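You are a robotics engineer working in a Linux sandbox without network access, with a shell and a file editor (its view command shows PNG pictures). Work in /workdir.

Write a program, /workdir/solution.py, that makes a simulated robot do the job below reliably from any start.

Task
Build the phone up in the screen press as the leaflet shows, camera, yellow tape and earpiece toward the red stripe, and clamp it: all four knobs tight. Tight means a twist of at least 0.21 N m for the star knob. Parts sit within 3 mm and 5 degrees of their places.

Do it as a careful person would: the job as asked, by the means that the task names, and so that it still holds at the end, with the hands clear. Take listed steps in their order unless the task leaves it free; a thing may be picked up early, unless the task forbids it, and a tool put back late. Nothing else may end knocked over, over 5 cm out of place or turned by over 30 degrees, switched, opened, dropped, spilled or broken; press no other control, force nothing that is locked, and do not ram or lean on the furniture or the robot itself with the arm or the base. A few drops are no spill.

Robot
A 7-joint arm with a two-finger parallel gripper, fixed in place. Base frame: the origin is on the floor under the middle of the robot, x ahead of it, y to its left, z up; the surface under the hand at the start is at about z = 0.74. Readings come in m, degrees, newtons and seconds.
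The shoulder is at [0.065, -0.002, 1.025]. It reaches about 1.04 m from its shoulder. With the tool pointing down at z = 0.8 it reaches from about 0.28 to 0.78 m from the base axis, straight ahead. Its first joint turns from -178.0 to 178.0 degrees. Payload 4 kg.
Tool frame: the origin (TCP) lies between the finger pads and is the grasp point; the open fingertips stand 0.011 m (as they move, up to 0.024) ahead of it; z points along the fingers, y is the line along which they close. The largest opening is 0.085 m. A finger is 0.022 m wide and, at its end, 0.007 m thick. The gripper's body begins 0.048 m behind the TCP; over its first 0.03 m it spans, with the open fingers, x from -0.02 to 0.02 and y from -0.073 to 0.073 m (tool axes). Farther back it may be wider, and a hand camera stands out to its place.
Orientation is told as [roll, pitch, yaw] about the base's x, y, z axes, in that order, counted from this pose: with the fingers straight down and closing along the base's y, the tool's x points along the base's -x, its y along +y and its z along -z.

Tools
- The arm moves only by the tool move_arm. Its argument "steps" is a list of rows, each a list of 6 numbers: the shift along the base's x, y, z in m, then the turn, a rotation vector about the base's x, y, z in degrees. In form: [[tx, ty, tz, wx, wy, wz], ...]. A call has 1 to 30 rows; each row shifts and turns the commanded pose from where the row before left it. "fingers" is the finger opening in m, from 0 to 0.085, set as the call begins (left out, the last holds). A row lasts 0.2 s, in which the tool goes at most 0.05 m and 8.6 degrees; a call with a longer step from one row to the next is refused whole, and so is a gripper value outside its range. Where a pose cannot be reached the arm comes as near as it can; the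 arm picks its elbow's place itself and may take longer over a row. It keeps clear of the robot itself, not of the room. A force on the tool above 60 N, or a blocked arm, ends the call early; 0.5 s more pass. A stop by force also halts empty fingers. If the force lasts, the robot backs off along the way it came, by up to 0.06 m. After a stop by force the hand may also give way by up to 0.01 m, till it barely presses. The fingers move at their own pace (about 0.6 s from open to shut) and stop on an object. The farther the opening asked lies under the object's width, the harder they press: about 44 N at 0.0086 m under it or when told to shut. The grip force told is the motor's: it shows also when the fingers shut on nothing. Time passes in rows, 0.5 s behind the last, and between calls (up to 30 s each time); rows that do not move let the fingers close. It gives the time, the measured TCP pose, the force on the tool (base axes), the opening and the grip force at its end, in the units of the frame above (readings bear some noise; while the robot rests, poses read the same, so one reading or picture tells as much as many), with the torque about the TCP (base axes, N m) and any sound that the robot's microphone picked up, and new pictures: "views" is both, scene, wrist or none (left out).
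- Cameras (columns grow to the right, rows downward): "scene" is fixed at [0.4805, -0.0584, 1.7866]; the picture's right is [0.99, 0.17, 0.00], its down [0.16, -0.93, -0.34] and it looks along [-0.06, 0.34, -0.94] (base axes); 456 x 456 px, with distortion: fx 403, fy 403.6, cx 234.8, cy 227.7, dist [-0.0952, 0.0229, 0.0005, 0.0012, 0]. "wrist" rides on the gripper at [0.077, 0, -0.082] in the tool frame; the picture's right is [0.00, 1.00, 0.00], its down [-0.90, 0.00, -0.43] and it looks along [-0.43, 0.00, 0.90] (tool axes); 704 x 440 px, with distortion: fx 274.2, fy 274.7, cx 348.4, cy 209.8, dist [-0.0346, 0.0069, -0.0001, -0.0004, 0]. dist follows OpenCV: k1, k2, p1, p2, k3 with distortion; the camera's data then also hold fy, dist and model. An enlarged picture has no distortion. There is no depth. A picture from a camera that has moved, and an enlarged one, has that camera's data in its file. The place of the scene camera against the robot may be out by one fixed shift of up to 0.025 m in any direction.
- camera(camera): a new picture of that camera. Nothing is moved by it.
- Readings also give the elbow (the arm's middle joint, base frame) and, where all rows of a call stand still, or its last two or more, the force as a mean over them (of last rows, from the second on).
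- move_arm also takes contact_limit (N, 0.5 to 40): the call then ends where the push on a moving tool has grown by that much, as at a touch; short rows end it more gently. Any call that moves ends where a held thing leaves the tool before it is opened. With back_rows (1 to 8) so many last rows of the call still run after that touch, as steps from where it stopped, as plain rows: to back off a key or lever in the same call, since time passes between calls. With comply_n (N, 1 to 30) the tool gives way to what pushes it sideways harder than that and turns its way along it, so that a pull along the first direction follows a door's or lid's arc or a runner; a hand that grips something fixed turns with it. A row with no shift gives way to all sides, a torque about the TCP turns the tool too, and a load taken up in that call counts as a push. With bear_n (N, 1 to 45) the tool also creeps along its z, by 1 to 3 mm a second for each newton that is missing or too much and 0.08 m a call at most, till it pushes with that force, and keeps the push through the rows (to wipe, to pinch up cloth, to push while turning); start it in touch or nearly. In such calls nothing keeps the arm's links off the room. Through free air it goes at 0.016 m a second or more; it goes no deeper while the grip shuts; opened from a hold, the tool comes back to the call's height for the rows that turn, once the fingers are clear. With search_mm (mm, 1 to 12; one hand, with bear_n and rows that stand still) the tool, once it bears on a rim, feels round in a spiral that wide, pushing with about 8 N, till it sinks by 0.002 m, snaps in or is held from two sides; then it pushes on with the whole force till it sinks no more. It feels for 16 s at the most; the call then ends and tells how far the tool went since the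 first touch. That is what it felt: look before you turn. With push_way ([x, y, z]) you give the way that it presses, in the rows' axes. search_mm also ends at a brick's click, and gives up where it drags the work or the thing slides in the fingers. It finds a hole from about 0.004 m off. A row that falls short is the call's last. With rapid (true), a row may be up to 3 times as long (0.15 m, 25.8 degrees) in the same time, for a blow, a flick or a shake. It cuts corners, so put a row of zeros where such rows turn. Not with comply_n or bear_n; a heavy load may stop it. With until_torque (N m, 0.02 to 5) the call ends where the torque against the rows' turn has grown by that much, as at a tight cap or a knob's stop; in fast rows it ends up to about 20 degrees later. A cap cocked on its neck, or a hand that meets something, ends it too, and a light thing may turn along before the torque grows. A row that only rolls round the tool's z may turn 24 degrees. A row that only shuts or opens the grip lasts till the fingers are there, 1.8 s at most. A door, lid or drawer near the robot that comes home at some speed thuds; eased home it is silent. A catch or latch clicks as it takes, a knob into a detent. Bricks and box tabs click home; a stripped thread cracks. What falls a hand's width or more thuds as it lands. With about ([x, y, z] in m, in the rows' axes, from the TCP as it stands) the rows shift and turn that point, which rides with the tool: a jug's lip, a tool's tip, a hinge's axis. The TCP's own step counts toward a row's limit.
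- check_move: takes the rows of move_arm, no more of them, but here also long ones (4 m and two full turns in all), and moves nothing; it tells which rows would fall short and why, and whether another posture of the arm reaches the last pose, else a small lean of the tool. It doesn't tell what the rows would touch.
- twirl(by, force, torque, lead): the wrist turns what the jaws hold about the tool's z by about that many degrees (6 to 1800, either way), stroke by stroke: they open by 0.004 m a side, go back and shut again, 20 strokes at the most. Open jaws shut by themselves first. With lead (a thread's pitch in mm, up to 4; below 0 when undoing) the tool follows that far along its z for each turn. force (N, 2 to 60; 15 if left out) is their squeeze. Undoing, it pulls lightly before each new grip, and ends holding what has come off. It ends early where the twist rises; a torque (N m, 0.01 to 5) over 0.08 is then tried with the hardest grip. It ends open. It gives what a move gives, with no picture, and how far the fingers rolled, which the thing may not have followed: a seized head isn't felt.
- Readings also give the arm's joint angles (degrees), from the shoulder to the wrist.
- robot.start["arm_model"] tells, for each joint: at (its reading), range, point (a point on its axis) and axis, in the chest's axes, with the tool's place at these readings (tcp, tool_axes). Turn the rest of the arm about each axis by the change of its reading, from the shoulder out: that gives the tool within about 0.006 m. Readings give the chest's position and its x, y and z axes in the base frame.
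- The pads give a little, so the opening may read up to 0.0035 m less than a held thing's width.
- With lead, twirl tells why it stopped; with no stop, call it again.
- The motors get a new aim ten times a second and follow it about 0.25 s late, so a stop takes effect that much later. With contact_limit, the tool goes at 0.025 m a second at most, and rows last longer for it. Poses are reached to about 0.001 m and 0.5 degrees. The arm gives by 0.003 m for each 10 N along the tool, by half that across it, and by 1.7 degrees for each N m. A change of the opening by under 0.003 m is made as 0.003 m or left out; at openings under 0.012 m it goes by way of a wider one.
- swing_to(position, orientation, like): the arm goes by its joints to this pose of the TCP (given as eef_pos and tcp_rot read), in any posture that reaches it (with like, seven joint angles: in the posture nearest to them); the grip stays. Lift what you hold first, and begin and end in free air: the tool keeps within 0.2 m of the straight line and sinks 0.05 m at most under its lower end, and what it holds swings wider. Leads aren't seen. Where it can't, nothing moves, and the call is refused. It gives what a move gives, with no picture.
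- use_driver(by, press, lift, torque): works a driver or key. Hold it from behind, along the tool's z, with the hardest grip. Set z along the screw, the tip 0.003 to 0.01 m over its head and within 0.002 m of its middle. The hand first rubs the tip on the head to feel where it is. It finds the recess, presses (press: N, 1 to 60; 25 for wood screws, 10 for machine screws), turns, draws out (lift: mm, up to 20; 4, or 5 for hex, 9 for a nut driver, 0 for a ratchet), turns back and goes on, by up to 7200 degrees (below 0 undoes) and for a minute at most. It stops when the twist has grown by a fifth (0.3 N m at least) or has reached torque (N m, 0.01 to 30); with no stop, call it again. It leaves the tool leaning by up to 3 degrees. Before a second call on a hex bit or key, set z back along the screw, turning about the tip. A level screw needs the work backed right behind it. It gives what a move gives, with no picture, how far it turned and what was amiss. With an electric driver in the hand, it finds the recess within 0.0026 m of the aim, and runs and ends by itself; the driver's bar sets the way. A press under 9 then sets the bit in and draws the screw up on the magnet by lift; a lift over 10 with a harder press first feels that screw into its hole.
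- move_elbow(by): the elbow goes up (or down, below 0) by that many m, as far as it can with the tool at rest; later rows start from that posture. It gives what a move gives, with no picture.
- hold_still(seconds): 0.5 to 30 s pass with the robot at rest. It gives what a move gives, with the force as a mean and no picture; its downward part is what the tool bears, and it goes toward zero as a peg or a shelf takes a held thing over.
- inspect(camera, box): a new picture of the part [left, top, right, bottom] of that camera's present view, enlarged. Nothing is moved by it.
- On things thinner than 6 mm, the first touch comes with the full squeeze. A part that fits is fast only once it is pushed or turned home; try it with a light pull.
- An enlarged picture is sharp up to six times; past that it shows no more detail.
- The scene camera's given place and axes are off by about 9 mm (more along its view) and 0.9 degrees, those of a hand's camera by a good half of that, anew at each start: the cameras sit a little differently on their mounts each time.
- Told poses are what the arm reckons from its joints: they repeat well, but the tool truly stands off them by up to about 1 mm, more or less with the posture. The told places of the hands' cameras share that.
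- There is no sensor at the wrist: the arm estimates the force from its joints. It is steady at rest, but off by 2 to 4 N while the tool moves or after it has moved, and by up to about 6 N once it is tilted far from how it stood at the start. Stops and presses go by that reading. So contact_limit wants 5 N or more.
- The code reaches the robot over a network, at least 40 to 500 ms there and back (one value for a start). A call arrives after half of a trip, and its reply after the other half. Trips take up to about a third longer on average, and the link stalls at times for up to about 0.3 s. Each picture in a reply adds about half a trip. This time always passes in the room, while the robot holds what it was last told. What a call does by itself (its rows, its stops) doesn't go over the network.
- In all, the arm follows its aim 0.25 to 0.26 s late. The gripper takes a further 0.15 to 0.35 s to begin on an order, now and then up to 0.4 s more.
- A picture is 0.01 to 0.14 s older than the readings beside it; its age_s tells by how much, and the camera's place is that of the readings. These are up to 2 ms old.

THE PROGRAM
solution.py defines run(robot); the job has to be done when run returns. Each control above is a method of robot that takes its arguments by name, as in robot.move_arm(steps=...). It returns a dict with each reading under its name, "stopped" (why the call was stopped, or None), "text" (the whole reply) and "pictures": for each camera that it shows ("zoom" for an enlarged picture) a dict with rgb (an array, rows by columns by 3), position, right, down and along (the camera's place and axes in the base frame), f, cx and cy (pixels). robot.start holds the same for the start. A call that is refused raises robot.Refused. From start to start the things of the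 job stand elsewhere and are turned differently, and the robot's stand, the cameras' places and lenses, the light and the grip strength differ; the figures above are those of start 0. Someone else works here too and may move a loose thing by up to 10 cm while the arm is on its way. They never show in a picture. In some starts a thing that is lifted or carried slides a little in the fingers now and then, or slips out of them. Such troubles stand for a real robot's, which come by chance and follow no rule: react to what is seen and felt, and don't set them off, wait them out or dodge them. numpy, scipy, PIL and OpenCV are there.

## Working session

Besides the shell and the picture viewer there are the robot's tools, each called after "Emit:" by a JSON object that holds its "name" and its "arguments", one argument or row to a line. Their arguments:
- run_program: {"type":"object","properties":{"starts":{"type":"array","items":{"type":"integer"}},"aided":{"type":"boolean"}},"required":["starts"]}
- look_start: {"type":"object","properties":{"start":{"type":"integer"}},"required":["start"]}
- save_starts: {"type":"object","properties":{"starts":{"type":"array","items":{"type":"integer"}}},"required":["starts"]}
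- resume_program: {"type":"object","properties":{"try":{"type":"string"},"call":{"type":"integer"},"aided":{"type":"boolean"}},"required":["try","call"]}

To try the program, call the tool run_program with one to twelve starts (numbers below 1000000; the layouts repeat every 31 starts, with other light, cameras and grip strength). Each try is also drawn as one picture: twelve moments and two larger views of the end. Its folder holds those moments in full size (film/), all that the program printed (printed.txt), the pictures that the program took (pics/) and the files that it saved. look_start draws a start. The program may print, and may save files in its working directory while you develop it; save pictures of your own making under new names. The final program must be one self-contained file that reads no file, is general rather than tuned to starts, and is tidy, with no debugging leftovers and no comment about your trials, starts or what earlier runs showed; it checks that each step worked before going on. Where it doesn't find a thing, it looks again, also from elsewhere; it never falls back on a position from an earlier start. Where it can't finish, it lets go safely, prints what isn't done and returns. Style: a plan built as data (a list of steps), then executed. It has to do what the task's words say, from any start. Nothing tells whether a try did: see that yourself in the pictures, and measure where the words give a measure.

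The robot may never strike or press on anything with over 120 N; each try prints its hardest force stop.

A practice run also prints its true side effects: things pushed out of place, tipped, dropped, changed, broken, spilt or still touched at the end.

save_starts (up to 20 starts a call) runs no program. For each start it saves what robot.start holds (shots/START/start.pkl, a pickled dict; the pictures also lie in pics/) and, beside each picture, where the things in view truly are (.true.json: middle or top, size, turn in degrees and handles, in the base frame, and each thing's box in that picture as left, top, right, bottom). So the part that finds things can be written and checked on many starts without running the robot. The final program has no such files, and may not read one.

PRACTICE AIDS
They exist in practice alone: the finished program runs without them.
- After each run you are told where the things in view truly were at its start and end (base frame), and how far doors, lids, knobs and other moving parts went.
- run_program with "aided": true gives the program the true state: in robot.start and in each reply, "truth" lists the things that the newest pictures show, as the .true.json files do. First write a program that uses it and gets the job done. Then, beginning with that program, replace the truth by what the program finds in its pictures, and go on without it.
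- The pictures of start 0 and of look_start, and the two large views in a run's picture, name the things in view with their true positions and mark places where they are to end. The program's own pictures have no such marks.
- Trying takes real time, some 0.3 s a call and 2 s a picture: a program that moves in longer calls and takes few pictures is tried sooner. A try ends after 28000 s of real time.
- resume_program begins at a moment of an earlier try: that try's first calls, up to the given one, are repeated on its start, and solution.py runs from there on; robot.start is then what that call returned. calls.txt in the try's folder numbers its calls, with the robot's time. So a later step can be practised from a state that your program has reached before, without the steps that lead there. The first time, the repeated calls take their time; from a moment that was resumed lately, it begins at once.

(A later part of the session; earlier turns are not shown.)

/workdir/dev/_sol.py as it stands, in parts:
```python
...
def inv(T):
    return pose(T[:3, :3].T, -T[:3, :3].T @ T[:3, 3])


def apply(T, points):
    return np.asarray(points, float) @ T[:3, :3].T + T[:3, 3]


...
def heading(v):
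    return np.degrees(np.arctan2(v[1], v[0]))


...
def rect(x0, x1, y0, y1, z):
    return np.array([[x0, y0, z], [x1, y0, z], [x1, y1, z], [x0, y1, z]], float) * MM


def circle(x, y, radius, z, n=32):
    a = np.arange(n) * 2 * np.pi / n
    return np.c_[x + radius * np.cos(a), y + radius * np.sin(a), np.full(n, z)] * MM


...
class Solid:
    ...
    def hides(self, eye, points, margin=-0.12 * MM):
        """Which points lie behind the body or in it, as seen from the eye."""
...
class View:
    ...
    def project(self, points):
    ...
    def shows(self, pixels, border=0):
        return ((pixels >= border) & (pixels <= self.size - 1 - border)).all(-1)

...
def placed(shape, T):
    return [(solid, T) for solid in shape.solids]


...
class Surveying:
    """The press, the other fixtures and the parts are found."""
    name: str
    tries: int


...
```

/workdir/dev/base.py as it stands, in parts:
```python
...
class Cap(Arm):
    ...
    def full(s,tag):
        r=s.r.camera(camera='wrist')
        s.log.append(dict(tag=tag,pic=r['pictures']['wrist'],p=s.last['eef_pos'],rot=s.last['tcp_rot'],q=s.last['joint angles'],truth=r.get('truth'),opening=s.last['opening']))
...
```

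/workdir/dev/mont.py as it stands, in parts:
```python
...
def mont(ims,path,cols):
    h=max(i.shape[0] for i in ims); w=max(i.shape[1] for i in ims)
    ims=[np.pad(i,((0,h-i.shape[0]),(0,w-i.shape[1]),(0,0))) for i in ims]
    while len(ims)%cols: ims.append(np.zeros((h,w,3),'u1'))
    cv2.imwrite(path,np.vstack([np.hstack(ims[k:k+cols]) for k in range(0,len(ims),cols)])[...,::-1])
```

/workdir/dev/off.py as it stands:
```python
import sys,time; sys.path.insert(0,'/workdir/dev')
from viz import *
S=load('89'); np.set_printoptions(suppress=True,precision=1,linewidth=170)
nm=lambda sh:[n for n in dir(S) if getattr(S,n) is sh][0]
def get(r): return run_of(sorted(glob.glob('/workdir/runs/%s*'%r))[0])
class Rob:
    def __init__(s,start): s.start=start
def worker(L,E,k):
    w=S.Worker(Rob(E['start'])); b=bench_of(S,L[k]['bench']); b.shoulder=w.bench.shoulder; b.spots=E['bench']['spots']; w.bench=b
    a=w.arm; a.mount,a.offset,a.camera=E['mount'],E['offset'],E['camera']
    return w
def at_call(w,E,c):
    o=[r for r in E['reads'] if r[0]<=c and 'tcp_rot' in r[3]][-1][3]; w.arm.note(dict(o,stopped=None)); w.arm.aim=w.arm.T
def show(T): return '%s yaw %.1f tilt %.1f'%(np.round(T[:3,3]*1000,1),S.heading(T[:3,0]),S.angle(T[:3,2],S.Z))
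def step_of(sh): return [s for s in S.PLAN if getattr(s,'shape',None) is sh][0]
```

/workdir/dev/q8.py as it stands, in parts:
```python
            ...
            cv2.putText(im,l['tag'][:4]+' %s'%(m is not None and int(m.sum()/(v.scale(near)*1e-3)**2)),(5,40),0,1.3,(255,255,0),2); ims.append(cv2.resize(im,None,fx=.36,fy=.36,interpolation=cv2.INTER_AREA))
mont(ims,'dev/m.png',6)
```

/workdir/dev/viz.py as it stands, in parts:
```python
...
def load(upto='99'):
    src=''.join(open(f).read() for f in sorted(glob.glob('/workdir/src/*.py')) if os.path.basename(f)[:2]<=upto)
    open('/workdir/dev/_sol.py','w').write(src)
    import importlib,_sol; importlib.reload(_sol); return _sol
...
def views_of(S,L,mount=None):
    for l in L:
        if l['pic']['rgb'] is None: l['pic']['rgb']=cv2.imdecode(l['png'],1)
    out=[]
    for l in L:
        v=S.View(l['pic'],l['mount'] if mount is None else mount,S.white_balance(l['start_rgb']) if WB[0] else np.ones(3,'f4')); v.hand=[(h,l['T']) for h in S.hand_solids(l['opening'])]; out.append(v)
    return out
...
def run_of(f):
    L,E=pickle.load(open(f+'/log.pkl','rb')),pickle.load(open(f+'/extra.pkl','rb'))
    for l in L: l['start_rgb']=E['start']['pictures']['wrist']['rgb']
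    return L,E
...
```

```bash
cd /workdir; cat > dev/a59.py <<'E'
import sys; sys.path.insert(0,'dev')
from off import *
L,E=get('074_start59')
last=None
for k in range(len(L)):
    b=L[k]['bench']
    if not b: continue
    s=[(tuple(np.round(T[:2,3]*1e3).astype(int).tolist()),m) for n,T,m in b['loose'] if n=='SPACER']
    if s!=last and (k<204 or k>300): print(k,L[k]['tag'],s)
    last=s
p=np.array([0.834,-0.265,0.745]); ims=[]
for k,l in enumerate(L):
    if l['tag']=='sweep':
        v=views_of(S,[l])[0]; px=v.project(p)
        if v.shows(px,2) and (p-v.eye)@v.T[:3,2]>0:
            hid=any(s.hides(S.apply(S.inv(at),v.eye),S.apply(S.inv(at),[p])).any() for s,at in S.placed(S.LEAFLET,L[316]['bench']['fixtures']['LEAFLET']))
            print(k,np.round(v.eye*1e3),np.round(px),hid)
            if not hid:
                im=v.rgb.copy(); cv2.circle(im,tuple(np.int32(px)),16,(255,0,255),1); cv2.putText(im,str(k),(5,18),0,.6,(255,0,0),2); ims.append(im)
mont(ims[:9],'dev/m.png',3)
E
python3 dev/a59.py; cat src/75_choose.py
```

```text
0 sweep []
17 examine_small [((707, -285), False), ((404, -147), False), ((440, 6), False)]
183 examine_small [((707, -285), False), ((404, -147), False), ((440, 6), False), ((399, -130), False)]
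185 pick [((707, -285), False), ((404, -147), False), ((438, 5), True), ((399, -130), False)]
186 regard [((707, -285), False), ((404, -147), False), ((399, -130), False)]
203 pick [((707, -285), False), ((401, -147), True), ((401, -147), True)]
301 look_after [((401, -147), True)]
302 examine_small [((424, -154), False)]
305 pick [((427, -154), True)]
306 regard []
1 [ 578.  -87. 1122.] [560. 153.] False
2 [ 580.   78. 1122.] [490. 291.] True
3 [ 531.  235. 1122.] [411. 373.] True
4 [ 436.  367. 1122.] [328. 418.] True
7 [ -17.  521. 1122.] [ 57. 437.] True
316 [ 581.   76. 1118.] [492. 296.] True
317 [ 532.  233. 1117.] [411. 378.] True
318 [ 436.  368. 1117.] [328. 424.] True
322 [ 578.  -88. 1117.] [564. 156.] False
327 [ 693. -126. 1118.] [478. 154.] True
328 [ 699.   76. 1117.] [425. 297.] True
329 [ 646.  270. 1117.] [357. 377.] True
330 [ 533.  438. 1118.] [280. 424.] True
338 [ 485.  -58. 1118.] [633. 157.] False
339 [ 481.   77. 1117.] [547. 296.] True
340 [ 437.  202. 1118.] [459. 378.] True
341 [ 356.  309. 1118.] [370. 425.] True
# ---------------------------------------------------------------- choosing a grip

APPROACH, STEEPEST = 0.035, 53
WIDE_PLAY, NARROW_PLAY, CLOSE_PLAY = 12 * MM, 6 * MM, 4 * MM


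@dataclass
class Move:
    """How a part is picked up, and where it goes: by way of a `gate` to its seat, or down again to be gripped anew."""
    grip: np.ndarray
    width: float
    play: float
    goal: np.ndarray
    gate: np.ndarray = None

    @property
    def final(self):
        return self.gate is not None


def shallow(shape, grip, width):
    """Whether a grip catches so little of a flat part that the fingertips have to bear on what is beside it."""
    way = grip[:3, 2].round()
    return shape in FLAT_PARTS and ((apply(grip, fingertip(width) * Z) - shape.points) @ way).max() < 4.5 * MM


def squeeze(shape, width):
    """How far under a part's width the fingers are sent. A stop held by two corners pops out of a hard grip."""
    return 3.2 * MM if shape is STOP and width > 25 * MM else 9 * MM


def headroom(T, openings, obstacles):
    """How far a tool pose must be raised for the hand to be clear of the obstacles."""
    points = apply(T, np.vstack([hand_skin(opening) for opening in openings]))
    lifts = np.arange(0, 20, 0.5) * MM
    return next((by for by in lifts if clearance(points + by * Z, obstacles, MM) > 0.7 * MM), np.inf)


class Chooser:
    """Chooses the move that takes a measured part nearest to its seat."""

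    def __init__(self, chain, bench, thing, step):
        self.chain, self.bench, self.thing, self.step = chain, bench, thing, step
        self.firm, self.movable = bench.firm(thing), bench.movable(thing)
        self.spots = bench.bare_spots(thing)

    def reached(self, T, way):
        return all(self.chain.posture(shifted(T, share * way), 1) is not None for share in (0, 1))

    @staticmethod
    def swept(T, width, play, way):
        opened = apply(T, hand_skin(width + play))
        return np.vstack([apply(T, hand_skin(width))] + [opened + share * way for share in (0, 0.25, 0.5, 1)])

    def picking(self, grip, width):
        """What it costs to pick the part up by a grip, and how far to open; None if it cannot be done."""
        T = self.thing.T @ grip
        way, options = -APPROACH * T[:3, 2], []
        failed = sum(4 for other in self.bench.failed_grips if np.less(apart(T, other), (0.012, 20)).all())
        if self.reached(T, way):
            plays = [CLOSE_PLAY] if shallow(self.thing.shape, grip, width) else [WIDE_PLAY, NARROW_PLAY]
            for cost, play in enumerate(plays):
                points = self.swept(T, width, play, way)
                if clearance(points, self.firm, 2 * MM) > 0.9 * MM:
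                    crowded = 2 - clearance(points, self.movable, 2 * MM) / MM
                    options.append((cost / 2 + failed + crowded, play))
                    if crowded < 0.01:
                        break
        return min(options, default=None)

    def gate(self, goal, grip):
        """Where the part waits on its way to a seat, or None. The phone's parts stay low and pass between the studs."""
        shape, press = self.thing.shape, self.bench.press
        if shape not in PHONE_PARTS:
            return shifted(goal, (self.step.entry + 18) * MM * Z)
        near = np.sign(apply(inv(press), self.thing.middle)[0]) * (0.05 + shape.points[:, 0].max())
        for gate in (pose(goal[:3, :3], apply(press, [x, 0, 0.033])) for x in (near, -near)):
            joints = self.chain.posture(gate @ grip, 1)
            if joints is not None and np.abs(joints - self.chain.posture(goal @ grip)).max() < 60:
                return gate

    def seating(self, grip, width):
        """A seat for the part, turned so that the hand can set it in by this grip, and its gate; or None.

        The far bar goes in first, so that the other need not be carried over it.
        """
        places = self.bench.vacant(self.step)
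        if self.thing.shape is BAR:
            places = [max(places, key=lambda place: gap(place[:3, 3], self.thing.middle))]
        goals = [place @ flat(0, 0, 0, yaw) for place in places for yaw in self.step.yaws]
        goals = [goal for goal in goals if self.reached(goal @ grip, 0.05 * Z)]
        for goal in sorted(goals, key=lambda goal: np.abs(self.chain.posture(goal @ grip)[4:7:2]).sum()):
            T, gate = goal @ grip, self.gate(goal, grip)
            if self.thing.shape in FLAT_PARTS:
                free = headroom(T, (width, width + NARROW_PLAY), self.firm) < min(self.step.entry + 9, 15) * MM
            else:
                points = self.swept(T, width, NARROW_PLAY, 0.03 * Z)
                free = clearance(points, self.firm + self.movable, 2 * MM) > 1.2 * MM
            if free and gate is not None:
                return goal, gate

    def resting(self, grip, width, up, height):
        """A pose over a bare spot, with this direction up, that the hand can let the part go in, or None.

        The part lies crosswise to the arm there, since the hand leans best to its sides.
        """
        shape, R = self.thing.shape, aligning(up, Z)
        across = heading(R @ (Z if abs(up[2]) < 0.93 else grip[:3, 2]))
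        for spot, side in product(self.spots, (90, -90, 65, -65)):
            turned = turn(Z, heading(spot - self.bench.shoulder) + side - across) @ R
            goal = pose(turned, np.r_[(spot - turned @ shape.middle)[:2], spot[2] + height])
            way = -APPROACH * (goal @ grip)[:3, 2]
            if self.reached(goal @ grip, way):
                points = np.vstack([self.swept(goal @ grip, width, NARROW_PLAY, way),
                                    apply(goal, part_skin(shape)) + 2 * MM * Z])
                if clearance(points, self.firm + self.movable, 2 * MM) > 0.9 * MM:
                    return goal, None

    def candidates(self, grips):
        """Rows of a cost, a grip's index, the part's direction that is to be up and its height when let go."""
        shape, T = self.thing.shape, self.thing.T
        floor = min(self.bench.ground(self.thing.middle + 0.015 * way) for way in (X, -X, Y, -Y))
        usable = np.flatnonzero((grips.leans(T[2, :3]) < STEEPEST)
                                & (grips.lowest(T[2, :3], NARROW_PLAY) > floor - T[2, 3] + 0.9 * MM))
        grips = grips[usable]
        base = grips.weakness + (grips.leans(T[2, :3]) / 30) ** 2
        final = grips.leans(Z) < self.step.lean
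        if shape is KNOB:
            final &= np.linalg.norm(grips.poses[:, :2, 3], axis=1) < 0.5 * MM
        rows = [np.c_[base + (grips.leans(Z) / 15) ** 2, usable, np.zeros((len(usable), 4))][final]]
        now = rest_of(shape, T)[1] if shape in RESTS else 0
        for up, count, tumble, margin in set_downs(shape) if shape in RESTS else ():
            touching = -(shape.points @ up).min()
            height = np.maximum(touching, 1.5 * MM - grips.lowest(up, NARROW_PLAY))
            fall = (height - touching) / MM
            risk = (tumble / 25) ** 2 + fall / 3 + np.maximum(12 + 2 * fall - margin, 0)
            idle = (count >= now > 0) * (1 + len(self.bench.set_downs))
            cost = base + (grips.leans(up) / 30) ** 2 + risk + 8 * (1 + count + idle)
            for axis, before in self.bench.set_downs:
                cost = cost + 4 * (np.abs(grips.poses[:, :3, 1] @ axis) > 0.9) * (angle(up, before) < 15)
            good = (grips.leans(up) < STEEPEST) & (fall < 6)
            rows.append(np.c_[cost, usable, np.tile(up, (len(usable), 1)), height][good])
        rows = np.vstack(rows)
        return rows[rows[:, 0].argsort()]

    def choose(self):
        """The best move, or None if the part cannot be gripped where it lies."""
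        grips, picks, misses = grips_of(self.thing.shape), {}, Counter()
        least, best = np.inf, None
        for cost, k, *up, height in self.candidates(grips):
            k, final = int(k), not any(up)
            if cost >= least or (best and len(picks) > 2500):
                break
            if k not in picks:
                picks[k] = self.picking(grips.poses[k], grips.widths[k])
            if picks[k] and cost + picks[k][0] < least and misses[k] < 6:
                grip, width = grips.poses[k], grips.widths[k]
                end = self.seating(grip, width) if final else self.resting(grip, width, np.array(up), height)
                misses[k] += not end
                if end:
                    least, best = cost + picks[k][0], Move(grip, width, picks[k][1], *end)
        return best
```

View /workdir/dev/m.png

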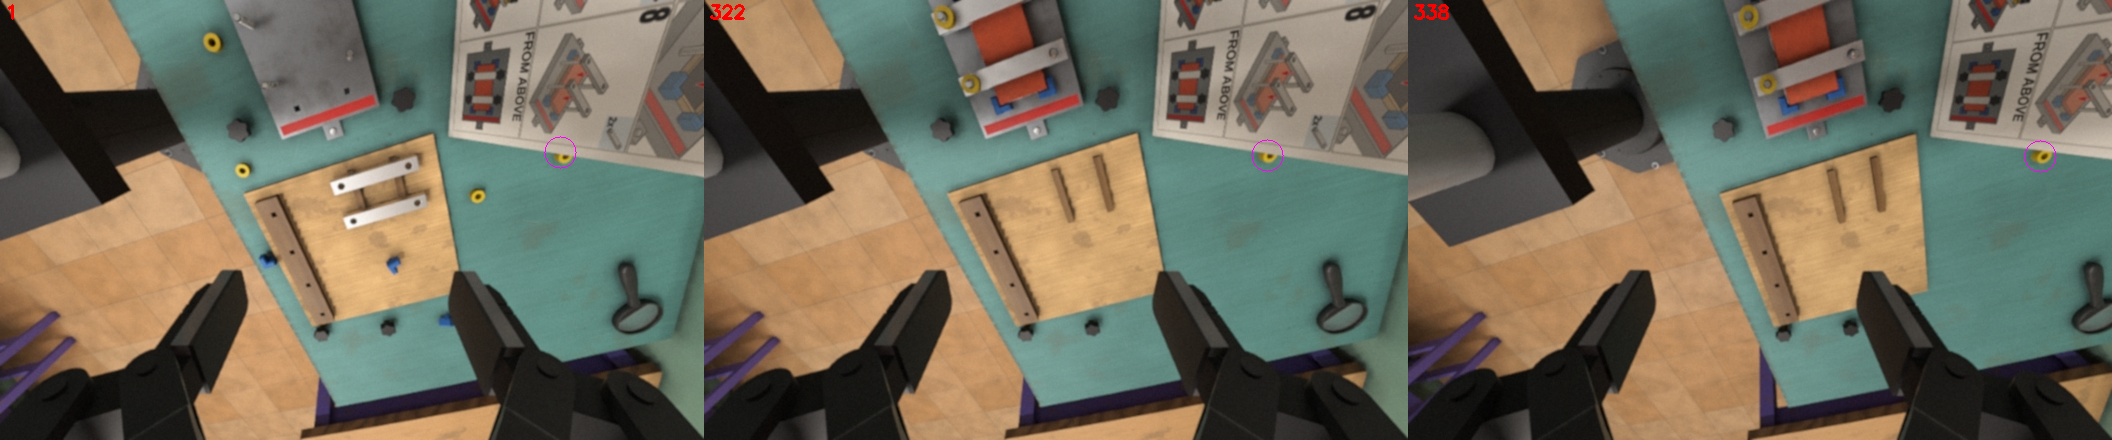

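```bash
cd /workdir; cat > dev/lay.py <<'E'
import sys,re; sys.path.insert(0,'dev')
from off import *
lay={}
for f in sorted(glob.glob('runs/*/extra.pkl'),reverse=True):
    d=os.path.dirname(f); n=int(d.split('start')[1])%31
    if n in lay: continue
    txt=open(d+'/printed.txt').read()
    if 'done: survey' not in txt or ('done: star knobs' not in txt and n!=28): continue
    try: L,E=run_of(d)
    except Exception: continue
    b=next(l['bench'] for l in L if l['bench'] and l['bench']['loose'])
    lay[n]=dict(run=d,fix=b['fixtures'],level=b['level'],small=[(k,T[:3,3]) for k,T,m in b['loose'] if k in('STOP','KNOB','SPACER')],loose=b['loose'],walls=b.get('walls',[]),outline=b['outline'])
lay[28]['small'].append(('SPACER',np.array([.834,-.265,.745])))
pickle.dump(lay,open('dev/lay.pkl','wb')); print(sorted(lay))
E
python3 dev/lay.py; cat > dev/lay2.py <<'E'
import sys,re; sys.path.insert(0,'dev')
from off import *
lay=pickle.load(open('dev/lay.pkl','rb'))
im=np.full((900,1800,3),255,'u1')
def px(p,o): return (int(o+450+p[0]*800),int(450-p[1]*800))
rows=[]
for n,l in sorted(lay.items()):
    P=l['fix']['PRESS']; Pi=S.inv(P); Lf=l['fix'].get('LEAFLET')
    for name,ring in (('TRAY',S.rect(-140,140,-140,140,0)),('RACK',S.rect(-140,140,-140,140,0)),('LEAFLET',S.rect(-212,212,0,220,0)),('PRESS',S.rect(-95,95,-66,66,0))):
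        if name in l['fix']: cv2.polylines(im,[np.int32([px(p,0) for p in S.apply(Pi@l['fix'][name],ring)])],True,(180,180,180))
    for k,p in l['small']:
        c={'STOP':(0,0,255),'KNOB':(0,0,0),'SPACER':(200,160,0)}[k]
        cv2.circle(im,px(S.apply(Pi,p),0),4,c,-1); q=S.apply(S.inv(Lf),p); cv2.circle(im,px(q,900),4,c,-1)
    cv2.circle(im,px(S.apply(Pi,np.zeros(3)),0),6,(255,0,0),1)
    r=[np.hypot(*p[:2]) for k,p in l['small']]
    print(n,'press',np.round(P[:2,3]*1e3),'%.0f'%S.heading(P[:3,0]),'leaf',np.round(S.apply(Pi,Lf[:3,3])[:2]*1e3),'%.0f'%S.heading((Pi@Lf)[:3,0]),'r %.2f..%.2f'%(min(r),max(r)),len(r),len(l['walls']))
cv2.polylines(im,[np.int32([px(p,900) for p in S.rect(-212,212,0,220,0)])],True,(0,160,0))
cv2.imwrite('dev/m.png',im[:,:,::-1])
E
python3 dev/lay2.py
```

```text
[0, 1, 2, 3, 4, 5, 6, 7, 8, 9, 10, 11, 12, 13, 14, 15, 16, 17, 18, 19, 20, 21, 25, 26, 27, 28, 29, 30]
0 press [474. 360.] -45 leaf [-43. 223.] -8 r 0.49..0.90 12 0
1 press [368. 396.] -45 leaf [130. 189.] 3 r 0.40..0.79 12 0
2 press [333. 432.] -45 leaf [ 90. 181.] -4 r 0.41..0.82 12 0
3 press [474. 290.] -46 leaf [-82. 169.] 11 r 0.40..0.88 12 0
4 press [440. 325.] -45 leaf [-21. 218.] 3 r 0.41..0.87 12 0
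5 press [403. 362.] -45 leaf [-80. 184.] 10 r 0.40..0.80 12 0
6 press [403. 360.] -45 leaf [-49. 187.] 10 r 0.45..0.78 12 0
7 press [472. 291.] -45 leaf [ 60. 191.] 8 r 0.44..0.91 12 0
8 press [403. 362.] -46 leaf [-62. 187.] 1 r 0.43..0.84 12 0
9 press [472. 431.] -45 leaf [-21. 201.] 0 r 0.51..0.98 12 0
10 press [403. 359.] -45 leaf [ 51. 205.] -8 r 0.38..0.84 12 0
11 press [509. 325.] -46 leaf [ 37. 229.] 18 r 0.52..0.91 12 1
12 press [331. 361.] -44 leaf [ 46. 209.] -3 r 0.35..0.77 12 0
13 press [474. 220.] -45 leaf [-74. 198.] 3 r 0.34..0.81 12 0
14 press [403. 431.] -44 leaf [-11. 213.] 6 r 0.42..0.79 12 0
15 press [474. 360.] -45 leaf [-32. 210.] -5 r 0.41..0.86 12 0
16 press [439. 325.] -46 leaf [-14. 182.] -3 r 0.40..0.85 12 0
17 press [332. 360.] -45 leaf [  5. 208.] -1 r 0.36..0.76 12 0
18 press [474. 291.] -45 leaf [ 66. 193.] -4 r 0.46..0.88 12 2
19 press [403. 431.] -45 leaf [  1. 174.] -0 r 0.48..0.84 12 0
20 press [474. 289.] -45 leaf [-25. 203.] 4 r 0.46..0.85 12 1
21 press [403. 360.] -45 leaf [-85. 180.] -6 r 0.41..0.90 12 0
25 press [440. 270.] -90 leaf [-57. 211.] -11 r 0.27..0.69 12 2
26 press [402. 430.] -45 leaf [ 69. 219.] 12 r 0.46..0.76 12 0
27 press [540. 170.] -90 leaf [ -8. 191.] 1 r 0.39..0.81 12 1
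28 press [540. -29.] -90 leaf [-38. 192.] -14 r 0.43..0.88 12 1
29 press [473. 432.] -45 leaf [-57. 222.] -16 r 0.53..0.95 12 1
30 press [474. 359.] -45 leaf [216. 287.] 36 r 0.47..0.94 12 1
```

View /workdir/dev/m.png

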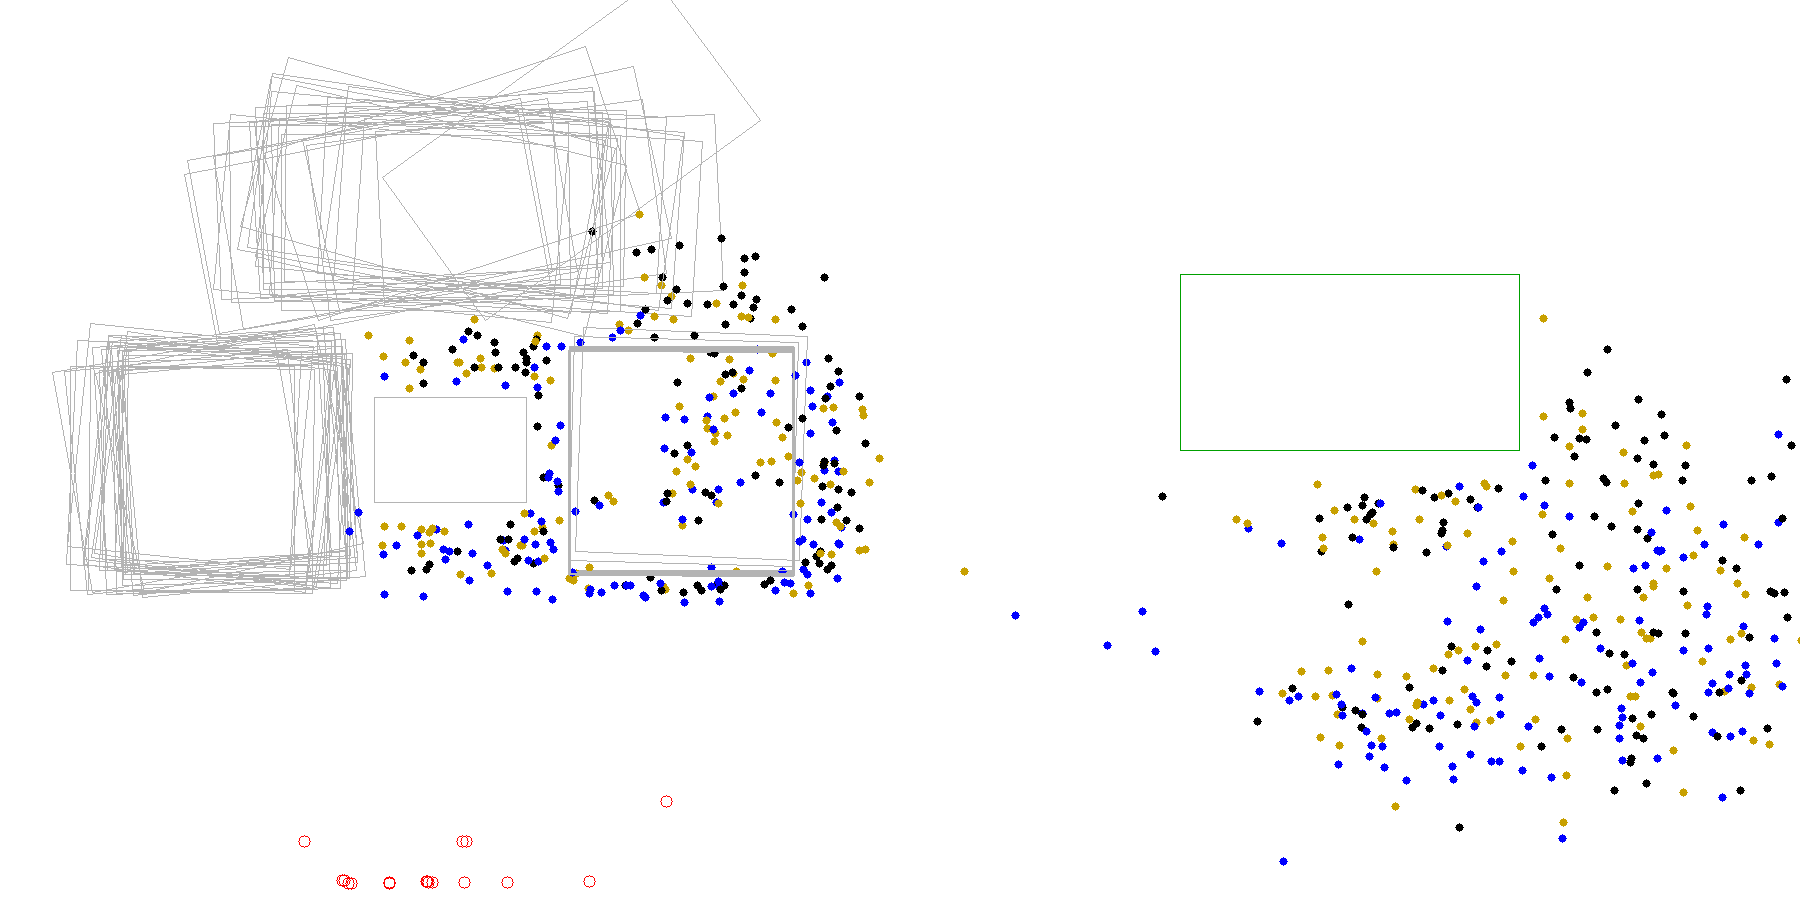

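```bash
cd /workdir; cat src/50_arm.py; sed -n 1,200p src/55_grips.py
```

```text
# ---------------------------------------------------------------- the arm

class Chain:
    """The arm's kinematics, from the model that the robot gives."""

    def __init__(self, start):
        model = start['arm_model']
        chest = pose(Rotation.from_matrix(np.transpose(start['chest axes'])).as_matrix(), start['chest position'])
        self.at, self.range = np.array(model['at']), np.array(model['range'])
        self.points = apply(chest, model['point'])
        self.axes = unit(np.array(model['axis']) @ chest[:3, :3].T)
        self.tool = chest @ pose(Rotation.from_matrix(np.transpose(model['tool_axes'])).as_matrix(), model['tcp'])
        self.shoulder = np.r_[self.points[0, :2], self.points[1, 2]]
        joints = [self.points[1], self.points[3], self.points[5], self.tool[:3, 3]]
        self.upper, self.fore, self.hand = np.linalg.norm(np.diff(joints, axis=0), axis=1)

    def forward(self, joints):
        T = np.eye(4)
        for point, axis, change in zip(self.points, self.axes, joints - self.at):
            R = turn(axis, change)
            T = T @ pose(R, point - R @ point)
        return T @ self.tool

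    @staticmethod
    def way(a, b, step):
        """The joint angles between two postures."""
        return np.linspace(a, b, int(np.abs(b - a).max() / step) + 3)[1:-1]

    def posture(self, T, spare=0):
        """Joint angles for a tool pose with the elbow up, or None. `spare` keeps farther from the arm's limits."""
        wrist = T[:3, 3] - self.hand * T[:3, 2] - self.shoulder
        span, out = np.linalg.norm(wrist), np.hypot(*wrist[:2])
        if span > self.upper + self.fore - (3 + 4 * spare) * MM or out < 0.165 + 5 * MM * spare:
            return None
        elbow = np.arccos((span ** 2 - self.upper ** 2 - self.fore ** 2) / (2 * self.upper * self.fore))
        lift = np.arctan2(out, wrist[2]) - np.arctan2(self.fore * np.sin(elbow), self.upper + self.fore * np.cos(elbow))
        base, lift, elbow = heading(wrist), np.degrees(lift), np.degrees(elbow)
        R = (turn(Z, base) @ turn(Y, lift + elbow)).T @ T[:3, :3] @ turn(Z, 180)
        bend = angle(R[:, 2], Z)
        joints = np.array([base, lift, 0, elbow, -heading(R[:, 2]), bend, -heading([-R[2, 0], R[2, 1]])])
        margin = np.array([3, 3, 3, 3, 38, 2, 5]) + 2.5 * spare
        inside = (joints > self.range[:, 0] + margin) & (joints < self.range[:, 1] - margin)
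        return joints if inside.all() and bend > 12 + 2 * spare else None


def tool_pose(reading):
    return pose(Rotation.from_euler('xyz', reading['tcp_rot'], degrees=True).as_matrix() @ DOWN, reading['eef_pos'])


def rows_between(A, B, step=0.04, spin=8.0):
    d = difference(B, A)
    row = np.r_[d[:3], np.degrees(d[3:])]
    n = int(max(1, np.ceil(np.linalg.norm(row[:3]) / step), np.ceil(np.linalg.norm(row[3:]) / spin)))
    return [(row / n).tolist()] * n


REST = [0.0] * 6


class Arm:
    """Moves and pictures. `T` is the tool's measured pose and `aim` the commanded one."""

    def __init__(self, robot):
        self.robot, self.chain = robot, Chain(robot.start)
        self.offset, self.mount, self.pairs = np.zeros(6), np.eye(4), []
        self.note(robot.start)
        self.aim = self.T
        self.lens = View(robot.start['pictures']['wrist'])
        self.camera, self.gains = inv(self.T) @ self.lens.told, white_balance(self.lens.rgb)

    def note(self, reading, still=False):
        self.reading, self.still = reading, still
        self.T = nudged(tool_pose(reading), self.offset)
        self.joints = np.array(reading['joint angles'])
        self.opening = reading['opening']
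        if 'left the tool' in str(reading.get('stopped')):
            self.aim = self.T
            raise Slip('the part slipped out of the fingers')
        return reading

    def rows(self, rows, **options):
        """Run rows; tells whether they ran to their end."""
        for first in range(0, len(rows), 30):
            some = rows[first:first + 30]
            self.note(self.robot.move_arm(steps=some, **options))
            for row in some:
                self.aim = nudged(self.aim, np.r_[row[:3], np.radians(row[3:])])
            shift, spin = apart(self.aim, self.T)
            if self.reading['stopped'] or 'bear_n' in options or shift > 8 * MM or spin > 3:
                self.aim = self.T
                return False
        return True

    def line(self, T, step=0.04, **options):
        return self.rows(rows_between(self.aim, T, step) + [REST], **options)

    def shift(self, by, step=0.04, **options):
        return self.line(shifted(self.aim, by), step, **options)

    def fingers(self, opening):
        self.rows([REST] * 2, fingers=float(np.clip(opening, 0, 0.085)))
        for _ in range(4):
            before = self.opening
            self.rows([REST])
            if abs(self.opening - before) < 0.15 * MM:
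                break

    def swing(self, T, joints):
        """Go to a pose by the joints, or else by rows along the same way; tells whether it got there."""
        asked = nudged(T, -self.offset)
        orientation = Rotation.from_matrix(asked[:3, :3] @ DOWN).as_euler('xyz', degrees=True)
        try:
            self.note(self.robot.swing_to(position=asked[:3, 3].tolist(), orientation=orientation.tolist(),
                                          like=joints.tolist()))
        except self.robot.Refused:
            way = [self.aim] + [self.chain.forward(q) for q in self.chain.way(self.joints, joints, 6)] + [T]
            return self.rows(sum(map(rows_between, way, way[1:]), []) + [REST])
        arrived = not self.reading['stopped'] and apart(T, self.T)[0] < 8 * MM
        self.aim = T if arrived else self.T
        return arrived

    def misses(self, T):
        """How far, as seen from above, the fingertips stand off their place at a tool pose."""
        tips = np.array([[-0.02, 0, 0.02], [0.02, 0, 0.02]])
        return max(map(gap, apply(T, tips), apply(self.T, tips)))

    def settle(self, T, within):
        """Come close to a pose. The joints stick, so each try comes in anew by the same short run."""
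        sideways = unit(np.cross(Z, T[:3, 3] - self.chain.shoulder))
        aim = T
        for count in range(10):
            away = nudged(aim, np.r_[3 * MM * (sideways + Z), -T[:3, 2] * np.radians(1.2)])
            if not self.rows(rows_between(self.aim, away) + [REST] + rows_between(away, aim) + [REST] * 4):
                return
            self.still, off = True, difference(T, self.T)
            if self.misses(T) < within * (1 + count / 10) and abs(off[2]) < 0.7 * MM:
                return
            aim = nudged(aim, 0.7 * off * [1, 1, 1, 0, 0, 1])

    def view(self, picture):
        """A picture from the hand. Its camera's place also tells where the tool stands."""
        view = View(picture, self.mount, self.gains)
        self.pairs.append((tool_pose(self.reading), view.told))
        self.T = view.told @ inv(self.camera)
        view.hand = [(solid, self.T) for solid in hand_solids(self.opening)]
        return view

    def reconcile(self):
        """Find the fixed offset between the tool's readings and the places told for its camera."""
        def errors(d):
            gaps = [difference(nudged(T, d[:6]) @ nudged(self.camera, d[6:]), told) for T, told in self.pairs]
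            return np.r_[np.ravel(np.array(gaps) * [1, 1, 1, 0.17, 0.17, 0.17]) / (0.15 * MM),
                         d[:3] / (np.array([1, 1, 0.1]) * MM), d[3:6] / np.radians(0.1)]

        d = least_squares(errors, np.zeros(12), x_scale=MM).x
        self.aim, self.T = (nudged(T, d[:6] - self.offset) for T in (self.aim, self.T))
        self.offset, self.camera = d[:6], nudged(self.camera, d[6:])

    def rest(self):
        """Wait till the arm has crept to its aim."""
        if not self.still:
            self.note(self.robot.hold_still(seconds=0.6), True)

    def picture(self):
        self.rest()
        return self.view(self.robot.camera(camera='wrist')['pictures']['wrist'])

    def zoom(self, points, border=0.006):
        """An enlarged picture from the hand that shows the points."""
        self.rest()
        self.lens.T = self.T @ self.camera @ self.mount
        pixels = self.lens.project(points)
        extra = border * self.lens.scale(np.mean(points, 0))
        low, high = pixels.min(0) - extra, pixels.max(0) + extra
        size = self.lens.size
        half = size / 2 * np.clip(((high - low) / size).max(), 1 / 6, 0.99)
        middle = np.clip((low + high) / 2, half, size - half)
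        box = np.round(np.r_[middle - half, middle + half]).astype(int).tolist()
        return self.view(self.robot.inspect(camera='wrist', box=box)['pictures']['zoom'])

    def looking(self, target, distance, R):
        """The tool pose, turned as R, that has the target at this distance in the picture's middle."""
        camera = self.camera @ self.mount
        return pose(R, target - R @ (distance * camera[:3, 2] + camera[:3, 3]))


# ---------------------------------------------------------------- how the parts can be held

@dataclass
class Grips:
    """Poses of the tool in a part's frame, the part's width at each and how weak a hold that is."""
    poses: np.ndarray
    widths: np.ndarray
    weakness: np.ndarray

    def __add__(self, other):
        return Grips(*(np.concatenate(pair) for pair in zip(vars(self).values(), vars(other).values())))

    def __getitem__(self, some):
        return Grips(self.poses[some], self.widths[some], self.weakness[some])

    def leans(self, up):
        """How far the tool leans with this direction of the part up."""
        return np.degrees(np.arccos(np.clip(-self.poses[:, :3, 2] @ up, -1, 1)))

    def lowest(self, up, play):
        """The level of the fingertips' lowest corner along this direction, shut or opened by `play`."""
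        x, y, z, origin = np.abs(self.poses[:, :3, 0] @ up), np.abs(self.poses[:, :3, 1] @ up), \
            self.poses[:, :3, 2] @ up, self.poses[:, :3, 3] @ up
        return np.minimum(*(origin + z * fingertip(opening) - x * 11 * MM - y * (opening / 2 + 7.5 * MM)
                            for opening in (self.widths, self.widths + play)))


def grips_at(axis, way, points, width, weakness):
    """The grips that close along `axis`, point along `way` and have the fingertips at the points (mm)."""
    poses = [pose(R, point * MM - way * fingertip(width * MM))
             for R in (np.column_stack([np.cross(y, way), y, way]) for y in (axis, -axis)) for point in points]
    return Grips(np.array(poses).reshape(-1, 4, 4), np.full(len(poses), width * MM), np.tile(weakness, 2))


def slanted_grips(axis, width, corner, across, along, weakness=0.0):
    """Grips from all sides on a patch (mm) that both pads can press."""
    spots = np.array(corner) + [a * np.array(across) + b * np.array(along)
                                for a, b in product(np.linspace(0, 1, 7), np.linspace(0, 1, 13))]
    axis, middle, grips = unit(axis), spots.mean(0), []
    depth, aside = np.array(list(product(np.arange(-1, 10), (0, -3, 3, -6, 6)))).T[:, :, None]
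    for way in (turn(axis, spin) @ (-Z if abs(axis[2]) < 0.5 else X) for spin in range(0, 360, 5)):
        side = np.cross(axis, way)
        share = (((spots - middle) @ way < depth - 1) & (np.abs((spots - middle) @ side - aside) < 10.5)).mean(1)
        scant = np.maximum(4 - depth[:, 0] + ((spots - middle) @ way).min(), 0)
        cost = weakness + 6 * (1 - share) ** 2 + 1.5 * scant + np.abs(aside[:, 0]) / 8 + np.abs(depth[:, 0] - 7) / 10
        grips.append(grips_at(axis, way, (middle + depth * way + aside * side)[share > 0.3], width, cost[share > 0.3]))
    return sum(grips[1:], grips[0])


def edge_grips(axis, width, length, top, deepest=-6.5, middle=0.0, weakness=0.0):
    """Grips from above on two edges (mm) of a flat part. The deeper, the farther it can slide and still be held."""
    spots = [(aside, tips) for aside in (0, 6, -6, 14, -14, 26, -26, 40, -40) if abs(aside) < length / 2 - 6
             for tips in np.arange(top - 1.5, deepest - 0.1, -0.5)]
    points = np.array([(middle + aside) * np.abs(np.cross(axis, Z)) + tips * Z for aside, tips in spots])
    cost = np.array([weakness + abs(aside) / 10 + abs(top - tips - 11.5) / 2 for aside, tips in spots])
    some = [grips_at(axis, turn(axis, lean) @ -Z, points, width, cost + abs(lean) / 5) for lean in (0, -15, 15)]
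    return sum(some[1:], some[0])


@lru_cache(maxsize=None)
def grips_of(shape):
    if shape is STOP:
        return (slanted_grips(Y, 21, (-6, 4.5, 0), (9, 0, 0), (0, 0, 12))
                + slanted_grips(X, 21, (4.5, -6, 0), (0, 9, 0), (0, 0, 12))
                + slanted_grips((1, -1, 0), 29.7, (4.5, 4.5, 0), (0, 0, 0), (0, 0, 12), 0.5)
                + slanted_grips(Z, 23, (-1.8, -1.8, 2), (3.6, 0, 0), (0, 3.6, 0), 6))
    if shape is SPACER:
        return sum((slanted_grips(turn(Z, spin) @ X, 19, (0, 0, 0), (0, 0, 0), (0, 0, 10))
                    for spin in range(0, 180, 15)), slanted_grips(Z, 10, (-6, -6, 5), (12, 0, 0), (0, 12, 0), 1))
    if shape is KNOB:
        some = [slanted_grips(turn(Z, spin) @ X, 28.5, (0, 0, 9), (0, 0, 0), (0, 0, 10.5))
                for spin in range(0, 180, 30)]
        return sum(some[1:], some[0])
    if shape is BOARD:
        return (edge_grips(X, 36.8, 50, 1.2) + edge_grips(Y, 50, 36.8, 1.2, weakness=0.5)
                + edge_grips(Y, 44, 23, 3.9, 1.7, -5))
    if shape is BATTERY:
        return edge_grips(X, 56.4, 50, 4.5) + edge_grips(Y, 50, 56.4, 4.5, weakness=0.5)
    if shape is BAR:
        upright, sides = edge_grips(X, 10, 120, 20, 2), [pose(turn(Y, 90 * k), (-0.01 * k, 0, 0.005)) for k in (1, -1)]
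        return sum((replace(upright, poses=side @ upright.poses) for side in sides), edge_grips(X, 20, 120, 10))
    half_x, half_y, top = shape.points.max(0) / MM
    return edge_grips(Y, 2 * half_y, 2 * half_x, top)
```

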